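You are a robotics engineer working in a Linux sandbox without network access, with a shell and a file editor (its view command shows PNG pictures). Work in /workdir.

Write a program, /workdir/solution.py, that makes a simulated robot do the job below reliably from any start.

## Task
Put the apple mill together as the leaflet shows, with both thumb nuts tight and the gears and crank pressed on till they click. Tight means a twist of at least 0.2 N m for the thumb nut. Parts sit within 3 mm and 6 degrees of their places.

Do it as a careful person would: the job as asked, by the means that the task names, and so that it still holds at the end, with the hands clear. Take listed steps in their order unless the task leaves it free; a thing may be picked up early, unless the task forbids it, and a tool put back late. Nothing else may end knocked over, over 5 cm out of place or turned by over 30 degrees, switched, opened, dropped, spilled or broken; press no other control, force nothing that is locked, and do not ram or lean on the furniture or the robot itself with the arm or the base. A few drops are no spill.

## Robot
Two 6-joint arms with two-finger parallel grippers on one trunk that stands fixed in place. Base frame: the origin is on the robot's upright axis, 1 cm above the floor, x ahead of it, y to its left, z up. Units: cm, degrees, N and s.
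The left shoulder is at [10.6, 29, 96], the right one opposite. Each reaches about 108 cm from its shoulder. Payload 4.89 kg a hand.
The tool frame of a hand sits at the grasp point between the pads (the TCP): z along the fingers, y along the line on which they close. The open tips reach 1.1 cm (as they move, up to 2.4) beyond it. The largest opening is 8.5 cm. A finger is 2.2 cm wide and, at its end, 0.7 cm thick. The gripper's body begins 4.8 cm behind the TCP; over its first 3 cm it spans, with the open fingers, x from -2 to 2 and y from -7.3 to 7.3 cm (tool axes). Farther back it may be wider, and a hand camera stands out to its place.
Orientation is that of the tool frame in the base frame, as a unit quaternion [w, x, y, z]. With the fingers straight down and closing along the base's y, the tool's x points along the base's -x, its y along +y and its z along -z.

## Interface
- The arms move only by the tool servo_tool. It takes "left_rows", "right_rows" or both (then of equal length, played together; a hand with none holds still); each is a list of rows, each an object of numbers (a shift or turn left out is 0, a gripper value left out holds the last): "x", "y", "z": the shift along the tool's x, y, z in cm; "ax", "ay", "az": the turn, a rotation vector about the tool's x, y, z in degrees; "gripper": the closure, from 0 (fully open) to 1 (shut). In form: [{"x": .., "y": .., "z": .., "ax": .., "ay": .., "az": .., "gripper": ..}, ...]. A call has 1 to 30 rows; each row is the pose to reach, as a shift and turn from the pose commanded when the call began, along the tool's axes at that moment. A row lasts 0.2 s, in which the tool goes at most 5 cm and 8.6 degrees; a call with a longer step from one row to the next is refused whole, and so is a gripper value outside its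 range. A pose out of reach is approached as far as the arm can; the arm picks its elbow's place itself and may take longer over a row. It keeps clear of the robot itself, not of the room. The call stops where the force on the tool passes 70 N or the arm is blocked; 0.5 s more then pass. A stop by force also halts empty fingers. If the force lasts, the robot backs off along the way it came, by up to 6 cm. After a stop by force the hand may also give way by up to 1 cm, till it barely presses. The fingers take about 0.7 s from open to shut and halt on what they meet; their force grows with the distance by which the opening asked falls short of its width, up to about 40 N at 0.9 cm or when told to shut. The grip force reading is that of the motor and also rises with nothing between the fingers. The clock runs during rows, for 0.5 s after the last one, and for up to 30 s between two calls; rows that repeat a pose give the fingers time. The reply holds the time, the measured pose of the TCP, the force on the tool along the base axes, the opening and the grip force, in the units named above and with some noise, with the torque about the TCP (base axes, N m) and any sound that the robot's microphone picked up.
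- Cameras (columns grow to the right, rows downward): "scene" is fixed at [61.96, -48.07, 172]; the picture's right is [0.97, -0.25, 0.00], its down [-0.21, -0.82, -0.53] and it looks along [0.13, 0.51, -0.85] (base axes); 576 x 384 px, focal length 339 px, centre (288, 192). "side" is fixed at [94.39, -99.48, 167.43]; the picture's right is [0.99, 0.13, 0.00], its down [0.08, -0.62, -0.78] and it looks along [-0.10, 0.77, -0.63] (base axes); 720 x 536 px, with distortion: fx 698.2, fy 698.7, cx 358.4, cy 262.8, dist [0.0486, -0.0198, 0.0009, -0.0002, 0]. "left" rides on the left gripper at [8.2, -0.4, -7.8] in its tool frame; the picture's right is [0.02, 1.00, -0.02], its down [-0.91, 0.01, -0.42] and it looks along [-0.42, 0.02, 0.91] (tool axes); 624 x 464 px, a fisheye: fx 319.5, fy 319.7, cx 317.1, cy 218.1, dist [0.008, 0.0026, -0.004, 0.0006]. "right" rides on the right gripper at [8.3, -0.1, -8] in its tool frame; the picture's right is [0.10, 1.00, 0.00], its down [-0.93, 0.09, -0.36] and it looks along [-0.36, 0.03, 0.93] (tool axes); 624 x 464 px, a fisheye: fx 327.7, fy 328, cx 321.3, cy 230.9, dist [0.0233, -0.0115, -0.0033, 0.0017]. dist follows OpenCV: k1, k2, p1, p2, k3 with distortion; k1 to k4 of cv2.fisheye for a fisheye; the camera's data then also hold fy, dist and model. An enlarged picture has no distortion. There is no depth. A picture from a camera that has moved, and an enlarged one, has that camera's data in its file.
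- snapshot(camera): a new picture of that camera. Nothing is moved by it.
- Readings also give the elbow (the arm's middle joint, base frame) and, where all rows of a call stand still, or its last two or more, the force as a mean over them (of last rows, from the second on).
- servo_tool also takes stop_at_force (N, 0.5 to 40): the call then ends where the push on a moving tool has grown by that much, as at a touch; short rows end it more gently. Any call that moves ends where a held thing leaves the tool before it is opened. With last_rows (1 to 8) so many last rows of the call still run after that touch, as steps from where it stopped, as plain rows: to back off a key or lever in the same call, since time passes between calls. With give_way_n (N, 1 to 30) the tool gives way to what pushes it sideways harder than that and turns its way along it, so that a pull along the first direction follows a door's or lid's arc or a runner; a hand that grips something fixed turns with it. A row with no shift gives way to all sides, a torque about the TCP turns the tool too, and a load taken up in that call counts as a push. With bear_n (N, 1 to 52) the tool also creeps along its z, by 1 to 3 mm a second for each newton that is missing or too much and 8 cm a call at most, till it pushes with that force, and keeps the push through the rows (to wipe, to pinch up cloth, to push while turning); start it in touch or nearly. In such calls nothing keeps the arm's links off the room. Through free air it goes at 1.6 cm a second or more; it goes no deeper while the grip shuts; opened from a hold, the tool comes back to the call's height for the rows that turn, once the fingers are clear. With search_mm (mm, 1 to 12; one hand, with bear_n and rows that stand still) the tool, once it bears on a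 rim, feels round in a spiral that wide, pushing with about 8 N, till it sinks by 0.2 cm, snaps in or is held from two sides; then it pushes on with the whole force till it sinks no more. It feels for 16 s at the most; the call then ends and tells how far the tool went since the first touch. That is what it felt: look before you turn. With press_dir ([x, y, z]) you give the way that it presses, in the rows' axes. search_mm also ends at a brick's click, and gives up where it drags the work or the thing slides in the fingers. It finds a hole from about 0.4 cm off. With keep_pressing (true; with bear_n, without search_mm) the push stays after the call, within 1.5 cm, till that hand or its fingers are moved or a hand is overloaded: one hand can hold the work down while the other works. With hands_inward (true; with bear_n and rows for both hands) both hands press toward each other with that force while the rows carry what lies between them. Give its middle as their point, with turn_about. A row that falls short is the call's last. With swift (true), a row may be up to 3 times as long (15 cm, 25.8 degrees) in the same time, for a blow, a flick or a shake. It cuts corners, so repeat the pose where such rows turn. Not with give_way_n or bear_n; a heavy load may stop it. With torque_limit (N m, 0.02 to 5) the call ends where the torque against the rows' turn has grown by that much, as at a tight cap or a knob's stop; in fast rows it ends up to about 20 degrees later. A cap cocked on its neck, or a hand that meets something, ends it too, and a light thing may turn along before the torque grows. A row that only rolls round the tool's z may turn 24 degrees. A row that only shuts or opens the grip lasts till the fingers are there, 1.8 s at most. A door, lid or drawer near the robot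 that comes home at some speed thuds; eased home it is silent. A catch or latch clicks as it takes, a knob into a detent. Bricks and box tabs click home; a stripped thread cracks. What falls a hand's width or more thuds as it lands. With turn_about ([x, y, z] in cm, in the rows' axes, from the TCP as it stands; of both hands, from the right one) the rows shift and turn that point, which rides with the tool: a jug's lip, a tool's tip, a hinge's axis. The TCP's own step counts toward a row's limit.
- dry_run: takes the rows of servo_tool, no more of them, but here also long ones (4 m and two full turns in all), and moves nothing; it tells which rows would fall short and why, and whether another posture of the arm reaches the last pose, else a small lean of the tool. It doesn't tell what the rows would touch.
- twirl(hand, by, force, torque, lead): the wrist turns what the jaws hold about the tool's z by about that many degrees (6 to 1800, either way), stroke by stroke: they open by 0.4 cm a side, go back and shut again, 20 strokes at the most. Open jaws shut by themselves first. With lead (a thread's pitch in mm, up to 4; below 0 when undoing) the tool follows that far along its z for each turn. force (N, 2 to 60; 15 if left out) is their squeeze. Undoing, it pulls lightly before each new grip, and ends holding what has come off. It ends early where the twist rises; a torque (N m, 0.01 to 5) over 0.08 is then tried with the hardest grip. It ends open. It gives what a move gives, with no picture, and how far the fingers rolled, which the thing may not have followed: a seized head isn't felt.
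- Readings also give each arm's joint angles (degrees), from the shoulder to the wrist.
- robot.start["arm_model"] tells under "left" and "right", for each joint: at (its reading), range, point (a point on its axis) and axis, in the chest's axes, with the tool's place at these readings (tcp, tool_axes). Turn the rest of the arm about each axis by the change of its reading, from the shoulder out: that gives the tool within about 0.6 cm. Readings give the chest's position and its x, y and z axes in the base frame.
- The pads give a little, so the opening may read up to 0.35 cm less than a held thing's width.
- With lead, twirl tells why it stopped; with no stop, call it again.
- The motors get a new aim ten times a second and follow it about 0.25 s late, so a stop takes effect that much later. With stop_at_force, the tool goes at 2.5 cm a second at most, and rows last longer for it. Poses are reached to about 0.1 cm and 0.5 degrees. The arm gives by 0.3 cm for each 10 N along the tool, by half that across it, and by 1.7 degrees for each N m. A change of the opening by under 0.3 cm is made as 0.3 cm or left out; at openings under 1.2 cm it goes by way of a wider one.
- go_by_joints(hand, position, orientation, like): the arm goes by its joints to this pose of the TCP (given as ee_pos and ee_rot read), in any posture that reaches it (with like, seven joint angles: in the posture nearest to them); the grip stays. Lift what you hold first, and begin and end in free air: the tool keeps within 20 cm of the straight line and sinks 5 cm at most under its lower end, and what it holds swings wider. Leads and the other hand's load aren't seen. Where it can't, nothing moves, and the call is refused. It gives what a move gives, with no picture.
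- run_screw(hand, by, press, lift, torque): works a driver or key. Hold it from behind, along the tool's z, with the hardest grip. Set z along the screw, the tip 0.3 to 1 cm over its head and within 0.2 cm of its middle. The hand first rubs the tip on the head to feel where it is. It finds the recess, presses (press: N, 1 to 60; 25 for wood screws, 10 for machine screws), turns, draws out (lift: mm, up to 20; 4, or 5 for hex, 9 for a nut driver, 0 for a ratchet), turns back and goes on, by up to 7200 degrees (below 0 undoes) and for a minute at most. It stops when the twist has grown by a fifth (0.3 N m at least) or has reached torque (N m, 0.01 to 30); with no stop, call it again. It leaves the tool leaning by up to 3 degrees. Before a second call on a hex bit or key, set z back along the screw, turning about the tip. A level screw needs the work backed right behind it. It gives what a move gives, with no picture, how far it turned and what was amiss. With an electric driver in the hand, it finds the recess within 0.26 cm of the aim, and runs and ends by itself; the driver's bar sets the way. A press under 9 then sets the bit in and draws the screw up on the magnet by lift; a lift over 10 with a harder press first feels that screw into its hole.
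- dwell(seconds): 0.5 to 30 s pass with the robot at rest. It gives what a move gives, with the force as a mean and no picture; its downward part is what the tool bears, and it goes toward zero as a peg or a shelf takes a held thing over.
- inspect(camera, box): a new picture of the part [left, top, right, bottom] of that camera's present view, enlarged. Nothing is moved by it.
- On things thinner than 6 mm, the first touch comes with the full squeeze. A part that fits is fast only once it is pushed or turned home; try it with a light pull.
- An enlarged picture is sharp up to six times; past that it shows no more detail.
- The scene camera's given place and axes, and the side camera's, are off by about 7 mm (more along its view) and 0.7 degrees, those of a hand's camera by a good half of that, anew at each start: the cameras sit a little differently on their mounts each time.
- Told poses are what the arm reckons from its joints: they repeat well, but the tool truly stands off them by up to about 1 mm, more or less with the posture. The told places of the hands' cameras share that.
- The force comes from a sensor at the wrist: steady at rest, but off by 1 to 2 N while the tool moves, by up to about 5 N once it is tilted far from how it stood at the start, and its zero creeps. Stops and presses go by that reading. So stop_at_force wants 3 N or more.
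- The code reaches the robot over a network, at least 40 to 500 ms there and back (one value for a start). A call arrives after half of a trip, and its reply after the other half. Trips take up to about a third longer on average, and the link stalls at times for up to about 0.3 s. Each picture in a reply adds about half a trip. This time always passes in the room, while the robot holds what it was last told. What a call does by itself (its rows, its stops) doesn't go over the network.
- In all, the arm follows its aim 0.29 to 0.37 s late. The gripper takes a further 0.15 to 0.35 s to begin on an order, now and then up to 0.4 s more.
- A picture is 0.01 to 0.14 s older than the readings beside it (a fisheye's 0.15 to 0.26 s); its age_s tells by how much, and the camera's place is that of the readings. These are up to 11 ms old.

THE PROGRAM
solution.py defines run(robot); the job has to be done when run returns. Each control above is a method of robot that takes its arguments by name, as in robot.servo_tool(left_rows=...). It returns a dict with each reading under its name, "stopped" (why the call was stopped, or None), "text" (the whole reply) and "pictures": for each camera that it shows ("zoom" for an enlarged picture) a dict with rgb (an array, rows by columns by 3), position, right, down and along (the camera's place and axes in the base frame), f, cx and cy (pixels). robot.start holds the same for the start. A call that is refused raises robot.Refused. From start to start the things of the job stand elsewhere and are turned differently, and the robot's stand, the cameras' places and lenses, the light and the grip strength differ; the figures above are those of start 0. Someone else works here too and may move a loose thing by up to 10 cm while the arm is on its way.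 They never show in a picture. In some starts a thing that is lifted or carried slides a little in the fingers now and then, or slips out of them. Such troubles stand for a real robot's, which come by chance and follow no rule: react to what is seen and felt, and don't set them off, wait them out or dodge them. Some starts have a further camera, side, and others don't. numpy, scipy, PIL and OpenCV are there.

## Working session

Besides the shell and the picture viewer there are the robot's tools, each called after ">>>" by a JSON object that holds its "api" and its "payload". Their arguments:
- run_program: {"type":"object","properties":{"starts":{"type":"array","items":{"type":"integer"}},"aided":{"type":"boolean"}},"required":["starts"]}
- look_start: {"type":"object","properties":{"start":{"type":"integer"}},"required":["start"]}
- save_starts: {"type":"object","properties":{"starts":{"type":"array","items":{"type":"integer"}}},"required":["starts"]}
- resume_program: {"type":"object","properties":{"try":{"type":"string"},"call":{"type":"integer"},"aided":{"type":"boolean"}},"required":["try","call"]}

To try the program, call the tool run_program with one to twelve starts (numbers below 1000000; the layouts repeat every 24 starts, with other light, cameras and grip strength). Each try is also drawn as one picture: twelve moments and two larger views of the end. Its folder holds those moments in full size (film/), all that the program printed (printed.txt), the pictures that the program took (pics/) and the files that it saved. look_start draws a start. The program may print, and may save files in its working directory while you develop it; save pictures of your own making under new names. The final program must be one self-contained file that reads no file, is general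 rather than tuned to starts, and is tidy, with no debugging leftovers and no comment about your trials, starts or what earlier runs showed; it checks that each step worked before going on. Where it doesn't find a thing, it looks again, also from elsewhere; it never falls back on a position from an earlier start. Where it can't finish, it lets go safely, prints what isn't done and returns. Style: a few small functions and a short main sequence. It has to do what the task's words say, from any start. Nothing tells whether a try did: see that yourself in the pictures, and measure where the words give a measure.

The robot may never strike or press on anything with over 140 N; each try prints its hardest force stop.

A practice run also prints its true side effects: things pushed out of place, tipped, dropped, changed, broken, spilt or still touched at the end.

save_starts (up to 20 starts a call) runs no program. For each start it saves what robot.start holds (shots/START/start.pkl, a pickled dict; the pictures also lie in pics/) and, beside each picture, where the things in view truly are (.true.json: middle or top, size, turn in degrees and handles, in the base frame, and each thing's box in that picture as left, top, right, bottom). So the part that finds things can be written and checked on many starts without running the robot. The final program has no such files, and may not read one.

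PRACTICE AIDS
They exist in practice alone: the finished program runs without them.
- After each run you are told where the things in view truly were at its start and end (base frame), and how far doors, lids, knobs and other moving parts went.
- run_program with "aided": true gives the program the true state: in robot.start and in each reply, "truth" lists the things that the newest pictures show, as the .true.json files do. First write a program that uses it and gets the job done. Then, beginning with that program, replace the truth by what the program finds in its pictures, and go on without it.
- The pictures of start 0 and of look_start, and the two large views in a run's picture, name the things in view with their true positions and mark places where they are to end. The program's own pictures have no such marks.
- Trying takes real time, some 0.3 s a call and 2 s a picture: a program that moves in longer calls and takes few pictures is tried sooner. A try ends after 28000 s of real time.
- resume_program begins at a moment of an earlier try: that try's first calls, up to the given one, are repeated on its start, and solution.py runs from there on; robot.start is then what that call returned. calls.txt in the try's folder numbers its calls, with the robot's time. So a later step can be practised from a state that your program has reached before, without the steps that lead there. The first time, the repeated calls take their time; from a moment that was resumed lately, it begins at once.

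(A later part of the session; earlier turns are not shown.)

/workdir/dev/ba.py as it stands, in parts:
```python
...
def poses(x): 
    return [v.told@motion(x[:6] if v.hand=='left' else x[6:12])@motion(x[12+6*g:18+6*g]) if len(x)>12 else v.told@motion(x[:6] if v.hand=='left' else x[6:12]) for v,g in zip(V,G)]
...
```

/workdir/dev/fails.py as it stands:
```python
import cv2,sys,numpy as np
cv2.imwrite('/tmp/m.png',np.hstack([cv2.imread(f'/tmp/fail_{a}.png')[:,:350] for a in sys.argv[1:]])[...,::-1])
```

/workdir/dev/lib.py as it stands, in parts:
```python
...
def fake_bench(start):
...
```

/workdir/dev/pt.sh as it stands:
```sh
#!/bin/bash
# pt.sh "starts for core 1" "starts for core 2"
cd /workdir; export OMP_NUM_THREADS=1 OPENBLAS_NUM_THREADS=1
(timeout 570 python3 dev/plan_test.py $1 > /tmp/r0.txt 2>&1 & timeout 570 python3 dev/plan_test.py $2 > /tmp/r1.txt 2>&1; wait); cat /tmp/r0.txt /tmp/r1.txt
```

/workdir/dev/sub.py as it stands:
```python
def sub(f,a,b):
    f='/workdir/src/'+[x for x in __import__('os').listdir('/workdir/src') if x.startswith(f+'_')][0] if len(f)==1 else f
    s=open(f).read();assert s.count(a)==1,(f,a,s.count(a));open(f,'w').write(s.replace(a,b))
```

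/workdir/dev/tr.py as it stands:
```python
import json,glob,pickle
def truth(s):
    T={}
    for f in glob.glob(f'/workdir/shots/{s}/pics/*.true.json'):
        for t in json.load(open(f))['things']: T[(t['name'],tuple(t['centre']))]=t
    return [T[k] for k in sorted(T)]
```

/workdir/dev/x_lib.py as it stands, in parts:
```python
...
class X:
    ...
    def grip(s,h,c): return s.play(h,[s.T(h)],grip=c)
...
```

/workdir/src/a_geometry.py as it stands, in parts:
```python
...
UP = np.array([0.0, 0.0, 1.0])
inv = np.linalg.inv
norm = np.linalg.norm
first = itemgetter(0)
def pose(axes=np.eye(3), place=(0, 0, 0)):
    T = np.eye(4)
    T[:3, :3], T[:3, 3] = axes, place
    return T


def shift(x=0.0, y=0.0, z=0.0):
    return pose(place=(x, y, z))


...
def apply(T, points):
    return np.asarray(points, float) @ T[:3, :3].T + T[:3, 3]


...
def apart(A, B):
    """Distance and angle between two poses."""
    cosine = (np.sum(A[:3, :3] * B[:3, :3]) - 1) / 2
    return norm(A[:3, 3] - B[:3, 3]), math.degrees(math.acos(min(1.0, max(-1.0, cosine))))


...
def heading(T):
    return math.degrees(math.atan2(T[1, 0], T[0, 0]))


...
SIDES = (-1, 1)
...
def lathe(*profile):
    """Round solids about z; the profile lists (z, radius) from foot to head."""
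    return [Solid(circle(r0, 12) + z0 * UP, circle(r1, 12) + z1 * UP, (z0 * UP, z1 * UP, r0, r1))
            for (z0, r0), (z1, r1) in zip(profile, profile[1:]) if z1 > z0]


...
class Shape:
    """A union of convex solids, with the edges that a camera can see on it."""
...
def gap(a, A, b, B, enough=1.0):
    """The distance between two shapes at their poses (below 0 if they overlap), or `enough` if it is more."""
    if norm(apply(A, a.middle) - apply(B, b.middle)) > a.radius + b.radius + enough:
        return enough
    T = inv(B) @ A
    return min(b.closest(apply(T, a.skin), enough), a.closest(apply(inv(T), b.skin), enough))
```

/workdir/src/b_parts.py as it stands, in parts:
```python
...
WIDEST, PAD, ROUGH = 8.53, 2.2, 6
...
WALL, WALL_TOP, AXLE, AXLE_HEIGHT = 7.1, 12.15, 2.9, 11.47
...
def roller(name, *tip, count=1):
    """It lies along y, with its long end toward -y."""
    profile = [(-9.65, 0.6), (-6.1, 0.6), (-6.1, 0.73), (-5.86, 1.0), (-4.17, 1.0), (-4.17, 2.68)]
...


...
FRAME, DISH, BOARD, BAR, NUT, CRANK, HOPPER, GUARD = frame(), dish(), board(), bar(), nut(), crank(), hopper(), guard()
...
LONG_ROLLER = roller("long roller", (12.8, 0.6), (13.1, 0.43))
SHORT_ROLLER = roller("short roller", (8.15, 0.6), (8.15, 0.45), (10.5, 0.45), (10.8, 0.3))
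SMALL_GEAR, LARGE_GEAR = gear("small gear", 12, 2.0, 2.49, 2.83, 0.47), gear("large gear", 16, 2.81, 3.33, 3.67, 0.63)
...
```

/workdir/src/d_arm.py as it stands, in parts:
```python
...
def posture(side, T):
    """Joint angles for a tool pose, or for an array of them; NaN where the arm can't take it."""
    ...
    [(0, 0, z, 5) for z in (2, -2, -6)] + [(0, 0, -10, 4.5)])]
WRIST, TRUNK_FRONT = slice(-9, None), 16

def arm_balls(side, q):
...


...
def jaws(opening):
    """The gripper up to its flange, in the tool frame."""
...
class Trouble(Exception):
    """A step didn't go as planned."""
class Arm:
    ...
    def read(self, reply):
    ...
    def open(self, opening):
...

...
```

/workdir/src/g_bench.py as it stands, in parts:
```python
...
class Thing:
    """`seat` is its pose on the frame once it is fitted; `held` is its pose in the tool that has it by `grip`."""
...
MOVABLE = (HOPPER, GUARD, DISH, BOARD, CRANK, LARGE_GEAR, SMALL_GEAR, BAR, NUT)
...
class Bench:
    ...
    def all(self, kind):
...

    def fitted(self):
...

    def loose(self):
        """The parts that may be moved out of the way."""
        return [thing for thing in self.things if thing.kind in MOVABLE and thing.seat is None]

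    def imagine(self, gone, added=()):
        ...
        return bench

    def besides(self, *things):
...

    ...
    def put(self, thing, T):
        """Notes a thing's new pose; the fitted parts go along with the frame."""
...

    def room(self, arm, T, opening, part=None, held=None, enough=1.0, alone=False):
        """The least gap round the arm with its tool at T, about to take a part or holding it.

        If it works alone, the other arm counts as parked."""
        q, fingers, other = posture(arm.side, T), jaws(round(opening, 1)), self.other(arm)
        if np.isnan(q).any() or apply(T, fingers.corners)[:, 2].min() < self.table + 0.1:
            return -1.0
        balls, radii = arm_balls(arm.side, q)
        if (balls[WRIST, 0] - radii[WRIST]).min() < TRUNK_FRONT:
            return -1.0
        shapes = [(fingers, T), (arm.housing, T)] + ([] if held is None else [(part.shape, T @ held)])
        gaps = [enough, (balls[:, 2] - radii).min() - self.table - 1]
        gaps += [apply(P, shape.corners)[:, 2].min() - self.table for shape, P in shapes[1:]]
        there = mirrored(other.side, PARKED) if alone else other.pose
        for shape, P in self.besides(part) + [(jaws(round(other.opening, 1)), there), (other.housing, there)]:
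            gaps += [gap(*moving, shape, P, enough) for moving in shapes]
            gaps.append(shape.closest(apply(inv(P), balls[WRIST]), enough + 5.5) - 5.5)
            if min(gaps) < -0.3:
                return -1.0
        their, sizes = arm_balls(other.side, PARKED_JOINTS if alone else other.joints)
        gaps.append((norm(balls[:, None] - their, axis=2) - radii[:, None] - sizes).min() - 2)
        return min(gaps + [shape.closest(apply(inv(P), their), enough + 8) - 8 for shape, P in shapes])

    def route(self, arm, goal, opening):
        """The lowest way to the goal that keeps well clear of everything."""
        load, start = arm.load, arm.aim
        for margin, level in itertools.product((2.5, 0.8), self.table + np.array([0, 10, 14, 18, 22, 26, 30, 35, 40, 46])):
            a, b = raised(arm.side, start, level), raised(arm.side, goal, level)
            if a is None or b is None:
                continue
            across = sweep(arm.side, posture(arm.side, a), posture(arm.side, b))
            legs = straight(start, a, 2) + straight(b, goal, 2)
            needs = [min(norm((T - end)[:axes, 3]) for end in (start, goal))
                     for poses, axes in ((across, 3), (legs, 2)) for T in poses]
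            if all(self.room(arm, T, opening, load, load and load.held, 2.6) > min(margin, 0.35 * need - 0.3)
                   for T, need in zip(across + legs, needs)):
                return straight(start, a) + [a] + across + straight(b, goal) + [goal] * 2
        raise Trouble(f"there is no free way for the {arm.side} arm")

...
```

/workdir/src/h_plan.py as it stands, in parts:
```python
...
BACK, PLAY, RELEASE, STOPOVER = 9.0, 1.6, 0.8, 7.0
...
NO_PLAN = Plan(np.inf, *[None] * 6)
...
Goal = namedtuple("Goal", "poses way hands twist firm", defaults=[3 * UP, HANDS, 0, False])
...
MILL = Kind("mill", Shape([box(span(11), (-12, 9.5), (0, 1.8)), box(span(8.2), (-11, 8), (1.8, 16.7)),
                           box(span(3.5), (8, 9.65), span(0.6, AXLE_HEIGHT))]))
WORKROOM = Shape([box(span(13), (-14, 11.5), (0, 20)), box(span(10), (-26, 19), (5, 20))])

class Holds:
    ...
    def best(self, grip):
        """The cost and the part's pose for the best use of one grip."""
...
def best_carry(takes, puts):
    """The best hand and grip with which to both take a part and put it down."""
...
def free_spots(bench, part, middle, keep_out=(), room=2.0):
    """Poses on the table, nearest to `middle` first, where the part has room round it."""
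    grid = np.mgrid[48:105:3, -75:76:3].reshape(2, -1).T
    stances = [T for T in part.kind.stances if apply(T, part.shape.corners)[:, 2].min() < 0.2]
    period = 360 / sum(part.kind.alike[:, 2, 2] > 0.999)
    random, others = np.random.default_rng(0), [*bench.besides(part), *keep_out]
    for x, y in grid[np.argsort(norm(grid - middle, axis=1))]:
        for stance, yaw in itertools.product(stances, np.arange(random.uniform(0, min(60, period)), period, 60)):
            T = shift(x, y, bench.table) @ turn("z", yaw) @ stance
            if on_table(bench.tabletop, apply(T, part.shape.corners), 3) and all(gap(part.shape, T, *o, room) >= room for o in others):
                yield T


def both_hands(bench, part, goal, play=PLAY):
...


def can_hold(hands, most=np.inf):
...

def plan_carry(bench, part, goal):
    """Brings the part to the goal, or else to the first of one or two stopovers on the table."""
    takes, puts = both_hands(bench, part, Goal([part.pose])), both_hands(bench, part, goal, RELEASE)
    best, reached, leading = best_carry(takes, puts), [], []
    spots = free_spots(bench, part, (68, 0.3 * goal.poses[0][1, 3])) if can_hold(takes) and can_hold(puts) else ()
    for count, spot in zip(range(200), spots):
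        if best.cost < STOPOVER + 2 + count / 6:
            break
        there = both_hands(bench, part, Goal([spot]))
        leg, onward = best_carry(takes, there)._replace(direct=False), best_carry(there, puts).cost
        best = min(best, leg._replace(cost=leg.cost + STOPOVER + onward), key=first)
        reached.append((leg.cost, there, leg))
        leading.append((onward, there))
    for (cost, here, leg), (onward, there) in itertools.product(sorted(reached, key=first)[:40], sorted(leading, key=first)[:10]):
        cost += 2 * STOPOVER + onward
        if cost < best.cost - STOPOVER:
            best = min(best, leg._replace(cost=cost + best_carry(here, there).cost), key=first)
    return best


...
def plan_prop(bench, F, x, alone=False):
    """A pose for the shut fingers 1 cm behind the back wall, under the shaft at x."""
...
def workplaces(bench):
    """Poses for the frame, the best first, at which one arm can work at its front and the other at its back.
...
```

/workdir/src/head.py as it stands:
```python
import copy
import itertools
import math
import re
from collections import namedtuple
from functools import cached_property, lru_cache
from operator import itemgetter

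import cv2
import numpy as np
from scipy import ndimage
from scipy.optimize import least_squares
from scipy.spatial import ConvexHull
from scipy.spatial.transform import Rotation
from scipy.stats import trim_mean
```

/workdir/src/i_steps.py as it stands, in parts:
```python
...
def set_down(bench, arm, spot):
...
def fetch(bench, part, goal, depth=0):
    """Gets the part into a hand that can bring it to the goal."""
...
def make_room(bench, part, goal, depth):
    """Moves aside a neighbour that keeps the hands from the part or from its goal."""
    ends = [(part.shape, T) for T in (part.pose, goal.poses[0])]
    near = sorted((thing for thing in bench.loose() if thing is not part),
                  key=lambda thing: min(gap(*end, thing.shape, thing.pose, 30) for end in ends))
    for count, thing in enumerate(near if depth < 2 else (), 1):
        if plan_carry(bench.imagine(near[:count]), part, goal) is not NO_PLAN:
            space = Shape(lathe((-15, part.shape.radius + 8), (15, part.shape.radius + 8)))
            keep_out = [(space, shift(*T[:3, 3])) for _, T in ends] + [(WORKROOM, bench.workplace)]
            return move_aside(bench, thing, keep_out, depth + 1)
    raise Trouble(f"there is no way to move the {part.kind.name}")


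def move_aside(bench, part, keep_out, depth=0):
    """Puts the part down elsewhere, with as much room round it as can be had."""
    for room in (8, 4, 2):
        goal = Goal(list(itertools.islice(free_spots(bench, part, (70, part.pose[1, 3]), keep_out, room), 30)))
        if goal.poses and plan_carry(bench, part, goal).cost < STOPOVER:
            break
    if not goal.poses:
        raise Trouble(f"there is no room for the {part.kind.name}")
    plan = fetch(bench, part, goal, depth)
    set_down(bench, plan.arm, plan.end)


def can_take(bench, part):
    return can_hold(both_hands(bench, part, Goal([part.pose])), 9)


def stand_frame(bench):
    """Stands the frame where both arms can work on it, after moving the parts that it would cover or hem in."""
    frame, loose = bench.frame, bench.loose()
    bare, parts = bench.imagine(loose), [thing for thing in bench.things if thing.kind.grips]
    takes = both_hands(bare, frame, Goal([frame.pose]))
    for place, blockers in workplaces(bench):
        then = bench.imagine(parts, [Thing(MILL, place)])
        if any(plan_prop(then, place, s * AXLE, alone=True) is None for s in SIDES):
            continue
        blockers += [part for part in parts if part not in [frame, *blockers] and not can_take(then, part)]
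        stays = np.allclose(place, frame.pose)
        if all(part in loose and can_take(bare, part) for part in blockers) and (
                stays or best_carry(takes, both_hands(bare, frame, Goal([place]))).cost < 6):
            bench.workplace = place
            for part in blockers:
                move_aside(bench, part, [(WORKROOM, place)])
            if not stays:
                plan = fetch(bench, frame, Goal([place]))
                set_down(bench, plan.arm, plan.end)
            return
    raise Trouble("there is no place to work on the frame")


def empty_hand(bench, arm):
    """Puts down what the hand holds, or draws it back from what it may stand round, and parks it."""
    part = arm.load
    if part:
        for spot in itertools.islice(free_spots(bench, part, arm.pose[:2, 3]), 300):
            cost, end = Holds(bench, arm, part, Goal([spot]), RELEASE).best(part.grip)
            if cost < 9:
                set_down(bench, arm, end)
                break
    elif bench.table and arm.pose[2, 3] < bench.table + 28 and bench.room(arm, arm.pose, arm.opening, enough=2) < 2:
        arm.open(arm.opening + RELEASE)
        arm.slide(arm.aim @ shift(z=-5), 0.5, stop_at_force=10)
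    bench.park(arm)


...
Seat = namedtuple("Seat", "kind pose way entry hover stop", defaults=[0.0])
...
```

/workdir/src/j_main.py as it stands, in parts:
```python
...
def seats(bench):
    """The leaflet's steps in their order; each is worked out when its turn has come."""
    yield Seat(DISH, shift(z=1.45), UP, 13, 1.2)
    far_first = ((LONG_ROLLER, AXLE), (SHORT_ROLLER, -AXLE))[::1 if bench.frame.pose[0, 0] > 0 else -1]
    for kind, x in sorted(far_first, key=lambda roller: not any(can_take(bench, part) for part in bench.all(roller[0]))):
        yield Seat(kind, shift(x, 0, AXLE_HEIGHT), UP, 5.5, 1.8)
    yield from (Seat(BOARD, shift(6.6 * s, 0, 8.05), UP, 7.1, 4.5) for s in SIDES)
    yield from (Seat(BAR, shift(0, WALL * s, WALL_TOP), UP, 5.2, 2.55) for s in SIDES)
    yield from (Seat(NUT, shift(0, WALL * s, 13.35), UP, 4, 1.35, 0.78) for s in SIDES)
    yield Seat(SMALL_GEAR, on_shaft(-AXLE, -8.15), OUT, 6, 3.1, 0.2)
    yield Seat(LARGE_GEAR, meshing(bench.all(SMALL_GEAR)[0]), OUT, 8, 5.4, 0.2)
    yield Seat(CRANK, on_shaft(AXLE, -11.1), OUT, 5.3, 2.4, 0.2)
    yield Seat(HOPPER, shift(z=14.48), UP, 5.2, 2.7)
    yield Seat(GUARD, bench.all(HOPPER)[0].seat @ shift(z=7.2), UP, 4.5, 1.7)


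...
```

View /workdir/dev/leaflet.png

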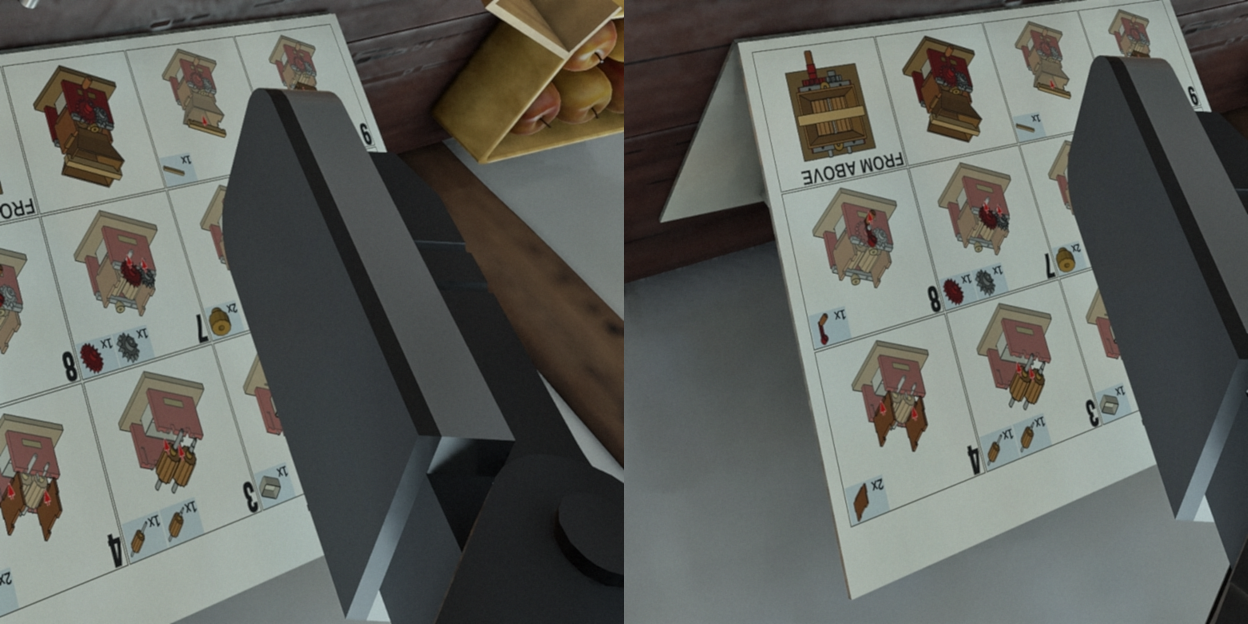

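```bash
cd /workdir && cat > /tmp/e.py <<'EOF'
exec(open('dev/sub.py').read())
s=open('src/i_steps.py').read()
a=s.index('def can_take(');b=s.index('def empty_hand(')
s=s[:a]+'''def stand_frame(bench):
    """Stands the frame where both arms can work on it, after moving the parts that it would cover or hem in."""
    bench.workplace, blockers = plan_workplace(bench)
    for part in blockers:
        move_aside(bench, part, [(WORKROOM, bench.workplace)])
    if apart(bench.workplace, bench.frame.pose) > (0.01, 0.1):
        plan = fetch(bench, bench.frame, Goal([bench.workplace]))
        set_down(bench, plan.arm, plan.end)


'''+s[b:]
open('src/i_steps.py','w').write(s)
sub('i','if apart(bench.workplace, bench.frame.pose) > (0.01, 0.1):','if not np.allclose(bench.workplace, bench.frame.pose):')
sub('h','''def plan_carry(''','''def can_take(bench, part):
    return can_hold(both_hands(bench, part, Goal([part.pose])), 9)


def plan_carry(''')
open('src/h_plan.py','a').write('''

def rollers(F):
    """The kinds of roller and the x of their shafts; the hand has room for the second only if it is the near one."""
    return [(LONG_ROLLER, AXLE), (SHORT_ROLLER, -AXLE)][::1 if F[0, 0] > 0 else -1]


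def plan_workplace(bench):
    """The best workplace at which the whole job can be done, and the parts that have to be moved first."""
    frame, loose = bench.frame, bench.loose()
    bare, parts = bench.imagine(loose), [thing for thing in bench.things if thing.kind.grips]
    takes, roundabout = both_hands(bare, frame, Goal([frame.pose])), []
    for place, blockers in workplaces(bench):
        then = bench.imagine([part for part in parts if part.kind is not rollers(place)[1][0]], [Thing(MILL, place)])
        if any(plan_prop(then, place, s * AXLE, alone=True) is None for s in SIDES):
            continue
        blockers += [part for part in parts if part not in [frame, *blockers] and not can_take(then, part)]
        if all(part in loose and can_take(bare, part) for part in blockers):
            if np.allclose(place, frame.pose) or best_carry(takes, both_hands(bare, frame, Goal([place]))).cost < 6:
                return place, blockers
            roundabout.append((place, blockers))
    if not roundabout:
        raise Trouble("there is no place to work on the frame")
    return roundabout[0]
''')
sub('j','''    far_first = ((LONG_ROLLER, AXLE), (SHORT_ROLLER, -AXLE))[::1 if bench.frame.pose[0, 0] > 0 else -1]
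    for kind, x in sorted(far_first, key=lambda roller: not any(can_take(bench, part) for part in bench.all(roller[0]))):
        yield Seat(kind, shift(x, 0, AXLE_HEIGHT), UP, 5.5, 1.8)
''','''    yield from (Seat(kind, shift(x, 0, AXLE_HEIGHT), UP, 5.5, 1.8) for kind, x in rollers(bench.frame.pose))
''')
# travel above anything that may have been put in the way
sub('g','''        """The lowest way to the goal that keeps well clear of everything."""
        load, start = arm.load, arm.aim
        for margin, level in itertools.product((2.5, 0.8), self.table + np.array([0, 10, 14, 18, 22, 26, 30, 35, 40, 46])):''','''        """The lowest way to the goal that keeps well clear of everything, and above where loose parts may be put."""
        load, start = arm.load, arm.aim
        lowest = apply(load.held, load.shape.corners) if load else jaws(0).corners
        floor = self.table + 10 + max(-(lowest @ T[2, :3]).min() for T in (start, goal))
        for margin, level in itertools.product((2.5, 0.8), np.arange(floor, self.table + 48, 4)):''')
EOF
python3 /tmp/e.py; dev/pt.sh "0 1 2 3 4 5 101" "6 7 8 9 10 11 112"
```

```text
0 [83. 11.] -84 -> [72.  8.] -165 geaR0 fraL0 disL0 rolL0 rolL3 boaL1 boaL1 barR18> barL2 barR2 nutL9> nutL1 nutR1 hopR1 geaR12> geaL5 geaL6 craR33> craL17> craL6 hopR1 guaL0 ok 32 s
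1 [ 94. -18.] -14 -> [ 94. -18.] -14  FAIL there is no place to work on the frame 18 s
2 [ 87. -10.] -165 -> [ 70. -14.] 180 geaR0 nutL0 nutL0 fraR0 disL0 rolR0 rolR3 boaL2 boaL1 barR2 barR2 nutL1 nutL8> nutR1 geaL5 geaR13> geaL6 craR18> craL6 hopL1 guaL0 ok 17 s
3 [73. 25.] -170 -> [73. 25.] -170 disL0 rolL0 rolL3 boaL1 boaL1 barL3 barR3 nutL1 nutL1 geaL5 geaL6 craR19> craL7 hopL1 guaL0 ok 10 s
4 [84. 19.] -75 -> [74. 16.] -150 nutL0 fraL0 disL0 rolL0 rolL6 boaL1 boaL1 hopL2 barR5 barR3 nutL1 nutL1 geaL5 geaL6 craR17> craL6 hopL1 guaL0 ok 13 s
5 [81. -4.] -98 -> [66. -2.] 180 geaL0 nutL0 fraL0 disL0 rolL3 rolL3 boaL1 boaL1 barR5 barR2 nutL1 nutR1 hopR1 geaL5 geaL6 craR23> craL8 hopR1 guaL0 ok 15 s
101 [80. -7.] -21 -> [68. -6.] 0 geaL0 fraR0 disL0 rolL0 rolL5 boaL1 boaL1 barR2 barR8 nutL1 nutL1 hopR1 geaR5 geaL13> geaR6 FAIL there is no way to move the crank 38 s
6 [ 84. -11.] -98 -> [70. -6.] -15 disL0 nutL0 fraR0 disL0 rolR0 rolR3 boaL1 boaR1 barR2 barR4 nutR1 nutL1 hopR1 geaR6 geaR6 craR6 hopR1 guaL0 ok 13 s
7 [ 91. -27.] -94 -> [ 78. -22.] -15 nutR0 fraR0 disR3 rolR0 rolR3 boaL2 boaR1 barR2 barR2 nutR1 nutR1 geaR5 geaR6 craR17> craR6 hopL2 guaR0 ok 9 s
8 [88. 20.] 96 -> [72. 18.] -15 geaR0 nutL0 fraL0 disL0 rolL0 rolL3 boaL1 boaL1 barR2 barR6 nutR1 nutL1 geaR5 geaR6 craL17> craR6 hopL1 guaL0 ok 10 s
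9 [83. 16.] -81 -> [78. 16.] -150 fraL0 disL0 rolL0 rolL4 boaL1 boaL1 barR4 barR5 nutL2 nutR8> nutL1 geaL5 geaR13> geaL6 craR18> craL6 hopL2 guaL0 ok 12 s
10 [85. -8.] -92 -> [ 72. -10.] 180 geaL0 nutL0 fraR0 disL0 rolR0 rolR3 boaR1 boaL1 barR2 barR3 nutL1 nutR1 geaL6 geaL6 craR24> craL17> craL6 hopL1 guaL0 ok 14 s
11 [82. -8.] -81 -> [ 70. -10.] 180 geaR0 fraL0 disL0 rolL0 rolL3 boaL1 boaL1 barR2 barR2 hopR1 nutR9> nutL1 nutR1 geaR12> geaL5 geaR13> geaL6 craR14> craL6 hopR1 guaL0 ok 21 s
112 [90. 14.] 96 -> [78. 10.] -165 geaL0 fraL0 disL0 rolL4 boaL0 boaL0 rolL20> rolL3 boaL1 boaL1 hopR1 barR17> barR3 barR16> barR3 nutL1 nutR2 geaL5 geaL6 craL15> craL6 hopR1 guaL1 ok 58 s
```

```bash
cd /workdir && cat > /tmp/t1.py <<'EOF'
exec(open('/workdir/dev/lib.py').read())
log=lambda *a:0
bench=fake_bench(1)
frame, loose = bench.frame, bench.loose()
bare, parts = bench.imagine(loose), [thing for thing in bench.things if thing.kind.grips]
W=list(workplaces(bench));print(len(W),np.array([p[:2,3] for p,_ in W]).min(0),np.array([p[:2,3] for p,_ in W]).max(0))
g=bench.all(SMALL_GEAR)[0]
for place,blockers in W[:1]+sorted(W,key=lambda w:-w[0][1,3])[:2]+sorted(W,key=lambda w:w[0][1,3])[:1]:
    then = bench.imagine(parts, [Thing(MILL, place)])
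    h=both_hands(then,g,Goal([g.pose]))[1]
    print(place[:2,3],heading(place),can_take(then,g))
    for gr,b in h.bounds.items():
        if np.isfinite(b.min()):
            print('  ',[(round(float(b[k]),1),round(float(then.room(h.arm,h.poses[k]@gr.pose,4,g,alone=True)),1),round(float(then.room(h.arm,h.poses[k]@gr.pose@shift(z=-9),4,g,alone=True)),1)) for k in np.nonzero(np.isfinite(b))[0]])
            T=h.poses[b.argmin()]@gr.pose
print(arm_balls('right',posture('right',T))[0][-12:])
EOF
python3 /tmp/t1.py;  python3 dev/fails.py 1 101
```

```text
77 [ 70. -24.] [80. -6.]
[ 72. -16.] -14.999999999999998 False
   [(5.3, -1.0, -1.0), (4.2, -1.0, -1.0)]
   [(4.5, -1.0, -1.0), (3.1, -1.0, -1.0)]
   [(5.9, -1.0, -1.0)]
   [(4.5, -1.0, 0.0)]
   [(6.8, -1.0, 0.0)]
   [(6.8, -1.0, 0.0)]
   [(4.5, -1.0, 0.0)]
   [(5.9, -1.0, -1.0)]
   [(4.5, -1.0, -1.0), (3.1, -1.0, -1.0)]
   [(5.3, -1.0, -1.0), (4.2, -1.0, -1.0)]
[76. -6.] -14.999999999999998 False
   [(5.3, -1.0, -1.0), (4.2, -1.0, -1.0)]
   [(4.5, -1.0, -1.0), (3.1, -1.0, -1.0)]
   [(5.9, -1.0, -1.0)]
   [(4.5, -1.0, 0.0)]
   [(6.8, -1.0, 0.0)]
   [(6.8, -1.0, 0.0)]
   [(4.5, -1.0, 0.0)]
   [(5.9, -1.0, -1.0)]
   [(4.5, -1.0, -1.0), (3.1, -1.0, -1.0)]
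   [(5.3, -1.0, -1.0), (4.2, -1.0, -1.0)]
[76. -6.] 165.0 False
   [(5.3, -1.0, -1.0), (4.2, -1.0, -1.0)]
   [(4.5, -1.0, -1.0), (3.1, -1.0, -1.0)]
   [(5.9, -1.0, -1.0)]
   [(4.5, -1.0, 0.0)]
   [(6.8, -1.0, 0.0)]
   [(6.8, -1.0, 0.0)]
   [(4.5, -1.0, 0.0)]
   [(5.9, -1.0, -1.0)]
   [(4.5, -1.0, -1.0), (3.1, -1.0, -1.0)]
   [(5.3, -1.0, -1.0), (4.2, -1.0, -1.0)]
[ 70. -24.] 165.0 False
   [(5.3, -1.0, -1.0), (4.2, -1.0, -1.0)]
   [(4.5, -1.0, -1.0), (3.1, -1.0, -1.0)]
   [(5.9, -1.0, -1.0)]
   [(4.5, -1.0, 0.0)]
   [(6.8, -1.0, 0.0)]
   [(6.8, -1.0, 0.0)]
   [(4.5, -1.0, 0.0)]
   [(5.9, -1.0, -1.0)]
   [(4.5, -1.0, -1.0), (3.1, -1.0, -1.0)]
   [(5.3, -1.0, -1.0), (4.2, -1.0, -1.0)]
[[ 69.99 -31.37  87.51]
 [ 74.42 -30.64  85.3 ]
 [ 78.84 -29.9   83.1 ]
 [ 83.27 -29.17  80.9 ]
 [ 81.74 -24.35  81.25]
 [ 79.33 -16.29  79.55]
 [ 81.42 -15.94  82.94]
 [ 83.51 -15.59  86.34]
 [ 84.14 -16.16  90.73]
 [ 87.07 -14.33  88.73]
 [ 90.01 -12.49  86.73]
 [ 92.95 -10.66  84.73]]
```

View /tmp/m.png

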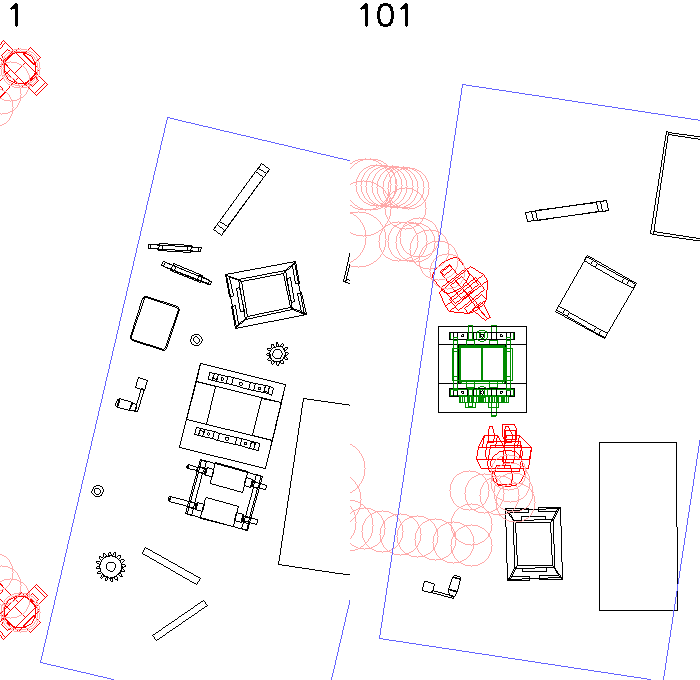

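```bash
cd /workdir && cat > /tmp/e.py <<'EOF'
exec(open('dev/sub.py').read())
sub('d','WRIST, TRUNK_FRONT = slice(-9, None), 16','LOWER_ARM, WRIST, TRUNK_FRONT = slice(-15, None), slice(-9, None), 16')
sub('g','apply(inv(P), balls[WRIST])','apply(inv(P), balls[LOWER_ARM])')
EOF
python3 /tmp/e.py; cat > /tmp/t1.py <<'EOF'
exec(open('/workdir/dev/lib.py').read())
log=lambda *a:0
bench=fake_bench(1)
frame, loose = bench.frame, bench.loose()
g=bench.all(SMALL_GEAR)[0]
for then in (bench,bench.imagine([frame])):
    h=both_hands(then,g,Goal([g.pose]))[1]
    for gr,b in list(h.bounds.items())[:13]:
        if np.isfinite(b.min()):
            print('  ',[(round(float(b[k]),1),round(float(then.room(h.arm,h.poses[k]@gr.pose,4,g,alone=True,enough=3)),1),round(float(then.room(h.arm,h.poses[k]@gr.pose@shift(z=-9),4,g,alone=True,enough=3)),1)) for k in np.nonzero(np.isfinite(b))[0]])
t=time.time()
takes=both_hands(bench,frame,Goal([frame.pose]))
for T in free_spots(bench,frame,frame.pose[:2,3],room=1):
    print(T[:2,3],round(heading(T)),can_take(bench.imagine([frame],[Thing(FRAME,T)]),g),best_carry(takes,both_hands(bench,frame,Goal([T]))).cost)
print(time.time()-t)
EOF
python3 /tmp/t1.py | awk 'NR<12 || /True/'
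```

```text
   [(5.3, -1.0, -1.0), (4.2, -1.0, -1.0)]
   [(4.5, -1.0, -1.0), (3.1, -1.0, -1.0)]
   [(5.9, -1.0, -1.0)]
   [(4.5, -1.0, -1.0)]
   [(6.8, -1.0, -1.0)]
   [(5.3, -1.0, 0.1), (4.2, -1.0, 2.0)]
   [(4.5, -1.0, 1.4), (3.1, 0.5, 3.0)]
   [(5.9, 0.5, 3.0)]
   [(4.5, 1.6, 3.0)]
   [(6.8, 1.6, 3.0)]
[ 93. -18.] 158 False inf
[ 99. -69.] 67 True 4.679874934615551
[102. -69.] 81 True inf
[102. -69.] -99 True inf
[102. -69.] -39 True 2.000000000000001
[ 99. -72.] 85 True inf
[ 99. -72.] 145 True inf
[ 99. -72.] -35 True 1.4440277019644112
[102. -72.] 83 True inf
[102. -72.] 143 True inf
[102. -72.] -97 True inf
[102. -72.] -37 True 2.000000000000001
[ 99. -75.] 90 True inf
[ 99. -75.] 150 True inf
[ 99. -75.] -150 True inf
[ 99. -75.] -30 True 2.000000000000001
[102. -75.] 84 True inf
[102. -75.] 144 True inf
[102. -75.] -156 True inf
[102. -75.] -96 True inf
[102. -75.] -36 True 2.000000000000001
```

```bash
cd /workdir && cat > /tmp/e.py <<'EOF'
exec(open('dev/sub.py').read())
sub('g','''        """The parts that may be moved out of the way."""
        return [thing for thing in self.things if thing.kind in MOVABLE and thing.seat is None]''','''        """The parts that may be moved out of the way."""
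        return [thing for thing in self.things if thing.kind in MOVABLE and thing.seat is None]''')
sub('i','''    near = sorted((thing for thing in bench.loose() if thing is not part),
                  key=lambda thing: min(gap(*end, thing.shape, thing.pose, 30) for end in ends))
    for count, thing in enumerate(near if depth < 2 else (), 1):
        if plan_carry(bench.imagine(near[:count]), part, goal) is not NO_PLAN:
            space = Shape(lathe((-15, part.shape.radius + 8), (15, part.shape.radius + 8)))
            keep_out = [(space, shift(*T[:3, 3])) for _, T in ends] + [(WORKROOM, bench.workplace)]
            return move_aside(bench, thing, keep_out, depth + 1)
''','''    near = sorted((thing for thing in bench.loose() + [bench.frame] * (not bench.fitted()) if thing is not part),
                  key=lambda thing: min(gap(*end, thing.shape, thing.pose, 30) for end in ends) + 30 * (thing is bench.frame))
    for count, thing in enumerate(near if depth < 3 else (), 1):
        plan = plan_carry(bench.imagine(near[:count]), part, goal)
        if plan is not NO_PLAN:
            keep_out = [(part.shape, plan.end), (WORKROOM, bench.workplace)]
            for T in (plan.start @ plan.grip.pose, plan.end @ plan.grip.pose):
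                balls = arm_balls(plan.arm.side, posture(plan.arm.side, T))[0][LOWER_ARM]
                keep_out += [(jaws(WIDEST), T), (plan.arm.housing, T), *((BALL, shift(*ball)) for ball in balls)]
            return move_aside(bench, thing, keep_out, depth + 1)
''')
sub('i','for room in (8, 4, 2):','for room in (8, 4, 2, 1.2):')
sub('h','''WORKROOM = Shape(''','''BALL = Shape(lathe((-5.5, 4), (-3, 6), (3, 6), (5.5, 4)))
WORKROOM = Shape(''')
sub('h','''    takes, roundabout = both_hands(bare, frame, Goal([frame.pose])), []
''','''    takes, empty, roundabout = both_hands(bare, frame, Goal([frame.pose])), bare.imagine([frame]), []
''')
sub('h','''        if all(part in loose and can_take(bare, part) for part in blockers):
            if np.allclose(place, frame.pose) or best_carry(takes, both_hands(bare, frame, Goal([place]))).cost < 6:
                return place, blockers
''','''        if all(part in loose and can_take(empty, part) for part in blockers):
            direct = np.allclose(place, frame.pose) or best_carry(takes, both_hands(bare, frame, Goal([place]))).cost < 6
            if direct and all(can_take(bare, part) for part in blockers):
                return place, blockers
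''')
EOF
python3 /tmp/e.py; dev/pt.sh "1 0 2 3 4 5" "6 7 8 9 10 11"; cat > /tmp/t1.py <<'EOF'
import sys;sys.argv=['x','101']
exec(open('/workdir/dev/plan_test.py').read())
c=b.all(CRANK)[0];F=b.frame.pose
print(can_take(b,c))
goal=Goal([F @ seat.pose], F[:3, :3] @ seat.way * seat.entry, ['right'],0,True)
h=both_hands(b,c,goal,RELEASE)[1]
for i,(g,bd) in enumerate(h.bounds.items()):
    if np.isfinite(bd[0]):
        T=h.poses[0]@g.pose;print(i,bd,T[:3,2],T[:3,0],h.best(g)[0],[round(float(b.room(h.arm,U,3.4,c,alone=True)),2) for U in (T,T@shift(z=-9),shift(*goal.way)@T)])
EOF
python3 /tmp/t1.py
```

```text
1 [ 94. -18.] -14 -> [ 72. -16.] -15 craL0 fraR3 geaR6 fraR3 disL0 rolR0 rolR3 boaL1 boaR4 barR2 barR2 nutR1 nutR1 geaR7 geaR6 craL19> craR6 hopL1 guaL0 ok 38 s
0 [83. 11.] -84 -> [72.  8.] -165 geaR0 fraL0 disL0 rolL0 rolL3 boaL1 boaL1 barR18> barL2 barR2 nutL9> nutL1 nutR1 hopR1 geaR12> geaL5 geaL6 craR33> craL17> craL6 hopR1 guaL0 ok 31 s
2 [ 87. -10.] -165 -> [ 70. -14.] 180 geaR0 nutL0 nutL0 fraR0 disL0 rolR0 rolR3 boaL2 boaL1 barR2 barR2 nutL1 nutL8> nutR1 geaL5 geaR13> geaL6 craR18> craL6 hopL1 guaL0 ok 18 s
3 [73. 25.] -170 -> [73. 25.] -170 disL0 rolL0 rolL3 boaL1 boaL1 barL3 barR3 nutL1 nutL1 geaL5 geaL6 craR19> craL7 hopL1 guaL0 ok 11 s
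4 [84. 19.] -75 -> [74. 16.] -150 nutL0 fraL0 disL0 rolL0 rolL6 boaL1 boaL1 hopL2 barR5 barR3 nutL1 nutL1 geaL5 geaL6 craR17> craL6 hopL1 guaL0 ok 13 s
5 [81. -4.] -98 -> [66. -2.] 180 geaL0 nutL0 fraL0 disL0 rolL3 rolL3 boaL1 boaL1 barR5 barR2 nutL1 nutR1 hopR1 geaL5 geaL6 craR23> craL8 hopR1 guaL0 ok 15 s
6 [ 84. -11.] -98 -> [70. -6.] -15 disL0 nutL0 fraR0 disL0 rolR0 rolR3 boaL1 boaR1 barR2 barR4 nutR1 nutL1 hopR1 geaR6 geaR6 craR6 hopR1 guaL0 ok 14 s
7 [ 91. -27.] -94 -> [ 78. -22.] -15 nutR0 fraR0 disR3 rolR0 rolR3 boaL2 boaR1 barR2 barR2 nutR1 nutR1 geaR5 geaR6 craR17> craR6 hopL2 guaR1 ok 9 s
8 [88. 20.] 96 -> [72. 18.] -15 geaR0 nutL0 fraL0 disL0 rolL0 rolL3 boaL1 boaL1 barR2 barR6 nutR1 nutL1 geaR5 geaR6 craL17> craR6 hopL1 guaL0 ok 11 s
9 [83. 16.] -81 -> [78. 16.] -150 fraL0 disL0 rolL0 rolL4 boaL1 boaL1 barR4 barR5 nutL2 nutR8> nutL1 geaL5 geaR13> geaL6 craR18> craL6 hopL2 guaL0 ok 12 s
10 [85. -8.] -92 -> [ 72. -10.] 180 geaL0 nutL0 fraR0 disL0 rolR0 rolR3 boaR1 boaL1 barR2 barR3 nutL1 nutR1 geaL6 geaL6 craR24> craL17> craL6 hopL1 guaL0 ok 13 s
11 [82. -8.] -81 -> [ 70. -10.] 180 geaR0 fraL0 disL0 rolL0 rolL3 boaL1 boaL1 barR2 barR2 hopR1 nutR9> nutL1 nutR1 geaR12> geaL5 geaR13> geaL6 craR14> craL6 hopR1 guaL0 ok 22 s
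101 [80. -7.] -21 -> [68. -6.] 0 geaL0 fraR0 disL0 rolL0 rolL5 boaL1 boaL1 barR2 barR8 nutL1 nutL1 hopR1 geaR5 geaL13> geaR6 FAIL there is no way to move the crank 39 s
True
34 [5.37] [-0.    0.87 -0.5 ] [-0.   -0.5  -0.87] 6.903314860942064 [0.53, 1.0, 1.0]
35 [5.37] [-0.    0.87 -0.5 ] [-0.    0.5   0.87] 6.903314860942064 [0.53, 1.0, 1.0]
36 [2.33] [-0.    0.71 -0.71] [-0.   -0.71 -0.71] 3.5440560674778405 [0.52, 1.0, 1.0]
37 [2.33] [-0.    0.71 -0.71] [-0.    0.71  0.71] 3.5440560674778405 [0.52, 1.0, 1.0]
38 [1.] [-0.    0.5  -0.87] [-0.   -0.87 -0.5 ] 2.5367020368576063 [0.52, 1.0, 1.0]
39 [1.] [-0.    0.5  -0.87] [-0.    0.87  0.5 ] 2.5367020368576063 [0.52, 1.0, 1.0]
140 [5.44] [ 0.94  0.   -0.34] [-0.34 -0.   -0.94] inf [-1.0, 0.33, 0.75]
142 [4.] [ 0.87  0.   -0.5 ] [-0.5  -0.   -0.87] inf [-1.0, 0.96, 0.83]
144 [2.78] [ 0.77  0.   -0.64] [-0.64 -0.   -0.77] inf [-1.0, 1.0, 1.0]
146 [1.78] [ 0.64  0.   -0.77] [-0.77 -0.   -0.64] inf [-1.0, 1.0, 1.0]
148 [1.] [ 0.5   0.   -0.87] [-0.87 -0.   -0.5 ] inf [-1.0, 1.0, 1.0]
175 [2.1] [-0.5  -0.   -0.87] [-0.87 -0.    0.5 ] inf [-1.0, 1.0, 1.0]
```

```bash
cd /workdir && cat > /tmp/e.py <<'EOF'
exec(open('dev/sub.py').read())
sub('h','''    random, others = np.random.default_rng(0), [*bench.besides(part), *keep_out]
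    for x, y in grid[np.argsort(norm(grid - middle, axis=1))]:
''','''    random, others, used = np.random.default_rng(0), [*bench.besides(part), *keep_out], set()
    for x, y in grid[np.argsort(norm(grid - middle, axis=1))]:
        if any(math.dist((x, y), place) < 5 for place in used):
            continue
''')
sub('h','''for o in others):
                yield T''','''for o in others):
                used.add((x, y))
                yield T''')
EOF
python3 /tmp/e.py; dev/pt.sh "1 0 2 3 4 5 101 102 103 104 105 106 107 108" "6 7 8 9 10 11 109 110 111 112 113 114 115 116 117"
```

```text
1 [ 94. -18.] -14 -> [ 72. -16.] -15 craL0 fraR3 geaR6 fraR3 disL0 rolR0 rolR3 boaL1 boaR4 barR2 barR2 nutR1 nutR1 geaR5 geaR6 craL18> FAIL there is no free way for the left arm 38 s
0 [83. 11.] -84 -> [72.  8.] -165 geaL0 fraL0 disL0 rolL0 rolL3 boaL1 boaL1 barR18> barL2 barR2 nutL9> nutL1 nutR1 hopR1 geaL5 geaL6 craR36> craL25> craL6 hopR1 guaL0 ok 25 s
2 [ 87. -10.] -165 -> [ 70. -14.] 180 geaL0 nutR0 nutR0 fraR0 disL0 rolR0 rolR3 boaL2 boaL1 barR2 barR2 nutR1 nutR1 geaL5 geaL6 craR17> craL6 hopL1 guaL0 ok 11 s
3 [73. 25.] -170 -> [73. 25.] -170 disL0 rolL0 rolL3 boaL1 boaL1 barL3 barR3 nutL1 nutL1 geaL5 geaL6 craR17> craL6 hopL1 guaL0 ok 10 s
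4 [84. 19.] -75 -> [74. 16.] -150 nutL0 fraL0 disL0 rolL0 rolL6 boaL1 boaL1 hopL2 barR5 barR3 nutL1 nutL1 geaL5 geaL6 craR17> craL6 hopL1 guaL0 ok 11 s
5 [81. -4.] -98 -> [66. -2.] 180 geaL0 nutL0 fraL0 disL0 rolL3 rolL3 boaL1 boaL1 barR5 barR2 nutL1 nutR1 hopR1 geaL5 geaL6 craR26> craL8 hopR1 guaL0 ok 13 s
101 [80. -7.] -21 -> [68. -6.] 0 geaL0 fraR0 disL0 rolL0 rolL5 boaL1 boaL1 barR2 barR8 nutL1 nutL1 hopR1 geaR5 geaL13> geaR6 craR23> craR9 hopR1 guaL0 ok 16 s
102 [ 93. -23.] 84 -> [ 76. -16.] 180 disL0 geaR0 fraR0 disL0 rolR0 rolR3 boaR1 boaL2 barR2 barR2 nutL8> nutR1 nutR1 geaL5 geaR13> geaL6 craR26> craL18> craL6 hopL1 guaL1 ok 17 s
103 [84. 17.] -162 -> [74. 18.] -165 nutL0 fraL0 disL0 rolL1 rolR6 boaL1 boaL1 barR3 barR3 nutL1 nutL1 geaL8 geaL6 craR20> craL8 hopL1 guaL0 ok 9 s
104 [89. 10.] 100 -> [68.  6.] 0 geaL0 geaL0 fraL0 disL0 rolL0 rolL3 boaL1 boaL1 barR2 barR2 nutR1 nutL1 geaL12> geaR5 geaL13> geaR6 craR17> craR6 hopL1 guaL0 ok 17 s
105 [78.  8.] -72 -> [72.  4.] -165 fraL0 disL0 rolL0 rolL3 boaL1 boaL1 barR18> barL2 barR3 nutR1 nutR1 hopR1 geaR12> geaL5 geaL6 craR17> craL6 hopR1 guaL0 ok 20 s
106 [73. 23.] -73 -> [68. 22.] -150 fraL0 disL0 rolL0 rolR3 boaL1 boaL1 barL2 barR3 nutL1 nutL1 geaL5 geaL6 craL14> craL6 hopL1 guaL0 ok 9 s
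107 [77.  6.] -90 -> [74.  4.] -150 fraL0 disL0 rolL0 rolL4 boaL2 boaL1 barR17> barR2 barR2 nutL1 nutR1 hopR1 geaL5 geaL6 craR13> craL6 hopR1 guaL0 ok 16 s
108 [79. 12.] -158 -> [76. 12.] 0 fraL0 disL0 rolL0 rolL3 boaL1 boaL1 barR2 barR18> barL2 nutL1 nutL1 hopR1 geaR5 geaR6 craR20> craR6 hopR1 guaL0 ok 16 s
6 [ 84. -11.] -98 -> [70. -6.] -15 disL0 nutL0 fraR0 disL0 rolR0 rolR3 boaL1 boaR1 barR2 barR4 nutR1 nutL1 hopR1 geaR6 geaR6 craR6 hopR1 guaL0 ok 14 s
7 [ 91. -27.] -94 -> [ 78. -22.] -15 nutR0 fraR0 disR3 rolR0 rolR3 boaL2 boaR1 barR2 barR2 nutR1 nutR1 geaR5 geaR6 craR17> craR6 hopL2 guaR1 ok 9 s
8 [88. 20.] 96 -> [72. 18.] -15 geaR0 nutL0 fraL0 disL0 rolL0 rolL3 boaL1 boaL1 barR2 barR6 nutR1 nutL1 geaR5 geaR6 craL17> craR6 hopL1 guaL0 ok 11 s
9 [83. 16.] -81 -> [78. 16.] -150 fraL0 disL0 rolL0 rolL4 boaL1 boaL1 barR4 barR5 nutL2 nutR8> nutL1 geaL5 geaR13> geaL6 craR18> craL6 hopL2 guaL0 ok 14 s
10 [85. -8.] -92 -> [ 72. -10.] 180 geaL0 nutL0 fraR0 disL0 rolR0 rolR3 boaR1 boaL1 barR2 barR3 nutL1 nutR1 geaL6 geaL6 craR27> craL20> craL6 hopL1 guaL0 ok 15 s
11 [82. -8.] -81 -> [ 70. -10.] 180 geaR0 fraL0 disL0 rolL0 rolL3 boaL1 boaL1 barR2 barR2 hopR1 nutR8> nutL1 nutR1 geaR12> geaL5 geaR13> geaL6 craR13> craL6 hopR1 guaL0 ok 20 s
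109 [ 90. -15.] -93 -> [ 74. -18.] -165 geaL0 fraR0 disR0 rolR0 rolR3 boaR1 boaL2 barR2 barR2 nutR1 nutR1 geaL5 geaR13> geaL6 craR13> craL6 hopL1 guaL2 ok 11 s
110 [ 85. -10.] -151 -> [ 74. -14.] 180 geaL0 fraR0 disL0 rolR0 rolR3 boaR2 boaL1 barR2 barR2 nutL11> nutL1 nutR1 hopR1 geaR12> geaL5 geaL6 craL24> craL17> craL6 hopR1 guaL1 ok 21 s
111 [86.  8.] -179 -> [74. 16.] 0 fraL2 disL0 rolR0 rolR4 boaL1 boaL1 barR2 barR5 nutR1 nutL1 geaR5 geaR6 craR17> craR6 hopL1 guaL0 ok 9 s
112 [90. 14.] 96 -> [78. 10.] -165 geaL0 fraL0 disL0 rolL4 boaL0 boaL1 rolL20> rolL3 boaL1 boaL2 hopL1 barR17> barR3 barR3 nutL1 nutR2 geaL5 geaL6 craL13> craL6 hopL1 guaL1 ok 40 s
113 [86. 14.] 86 -> [74. 14.] 0 craL0 nutL0 fraL0 disL2 rolL0 rolL4 boaL1 boaL1 barR3 barR6 nutR1 nutL1 hopR1 geaR5 geaR6 craL17> craR6 hopR1 guaL0 ok 13 s
114 [90. 12.] -89 -> [70. 12.] 0 disL0 geaL0 fraL0 disL0 rolR0 rolR3 boaL1 boaL1 barR2 barR3 nutR1 nutL1 geaL12> geaR5 geaL13> geaR6 craR17> craR6 hopL1 guaL0 ok 16 s
115 [81. -7.] -83 -> [68. -8.] 180 geaL0 fraL0 disL0 rolR0 rolR3 boaR1 boaL1 barR2 barR2 nutR1 nutR1 geaR12> geaL5 geaL6 craR18> craL6 hopL1 guaL0 ok 12 s
116 [ 95. -33.] 167 -> [ 76. -24.] -30 nutL0 fraR1 disR0 rolR0 rolR4 boaR2 boaR1 barR2 barR2 nutR8> nutR1 nutL8> nutR1 geaR5 geaR6 craR26> craL17> craR6 hopR1 guaL2 ok 14 s
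117 [71.  5.] 3 -> [71.  5.] 3 disL0 rolL0 rolL3 boaL1 boaL1 barR2 barR5 nutR1 nutL1 hopR1 geaR5 geaR6 craR17> craR6 hopR1 guaL0 ok 10 s
```

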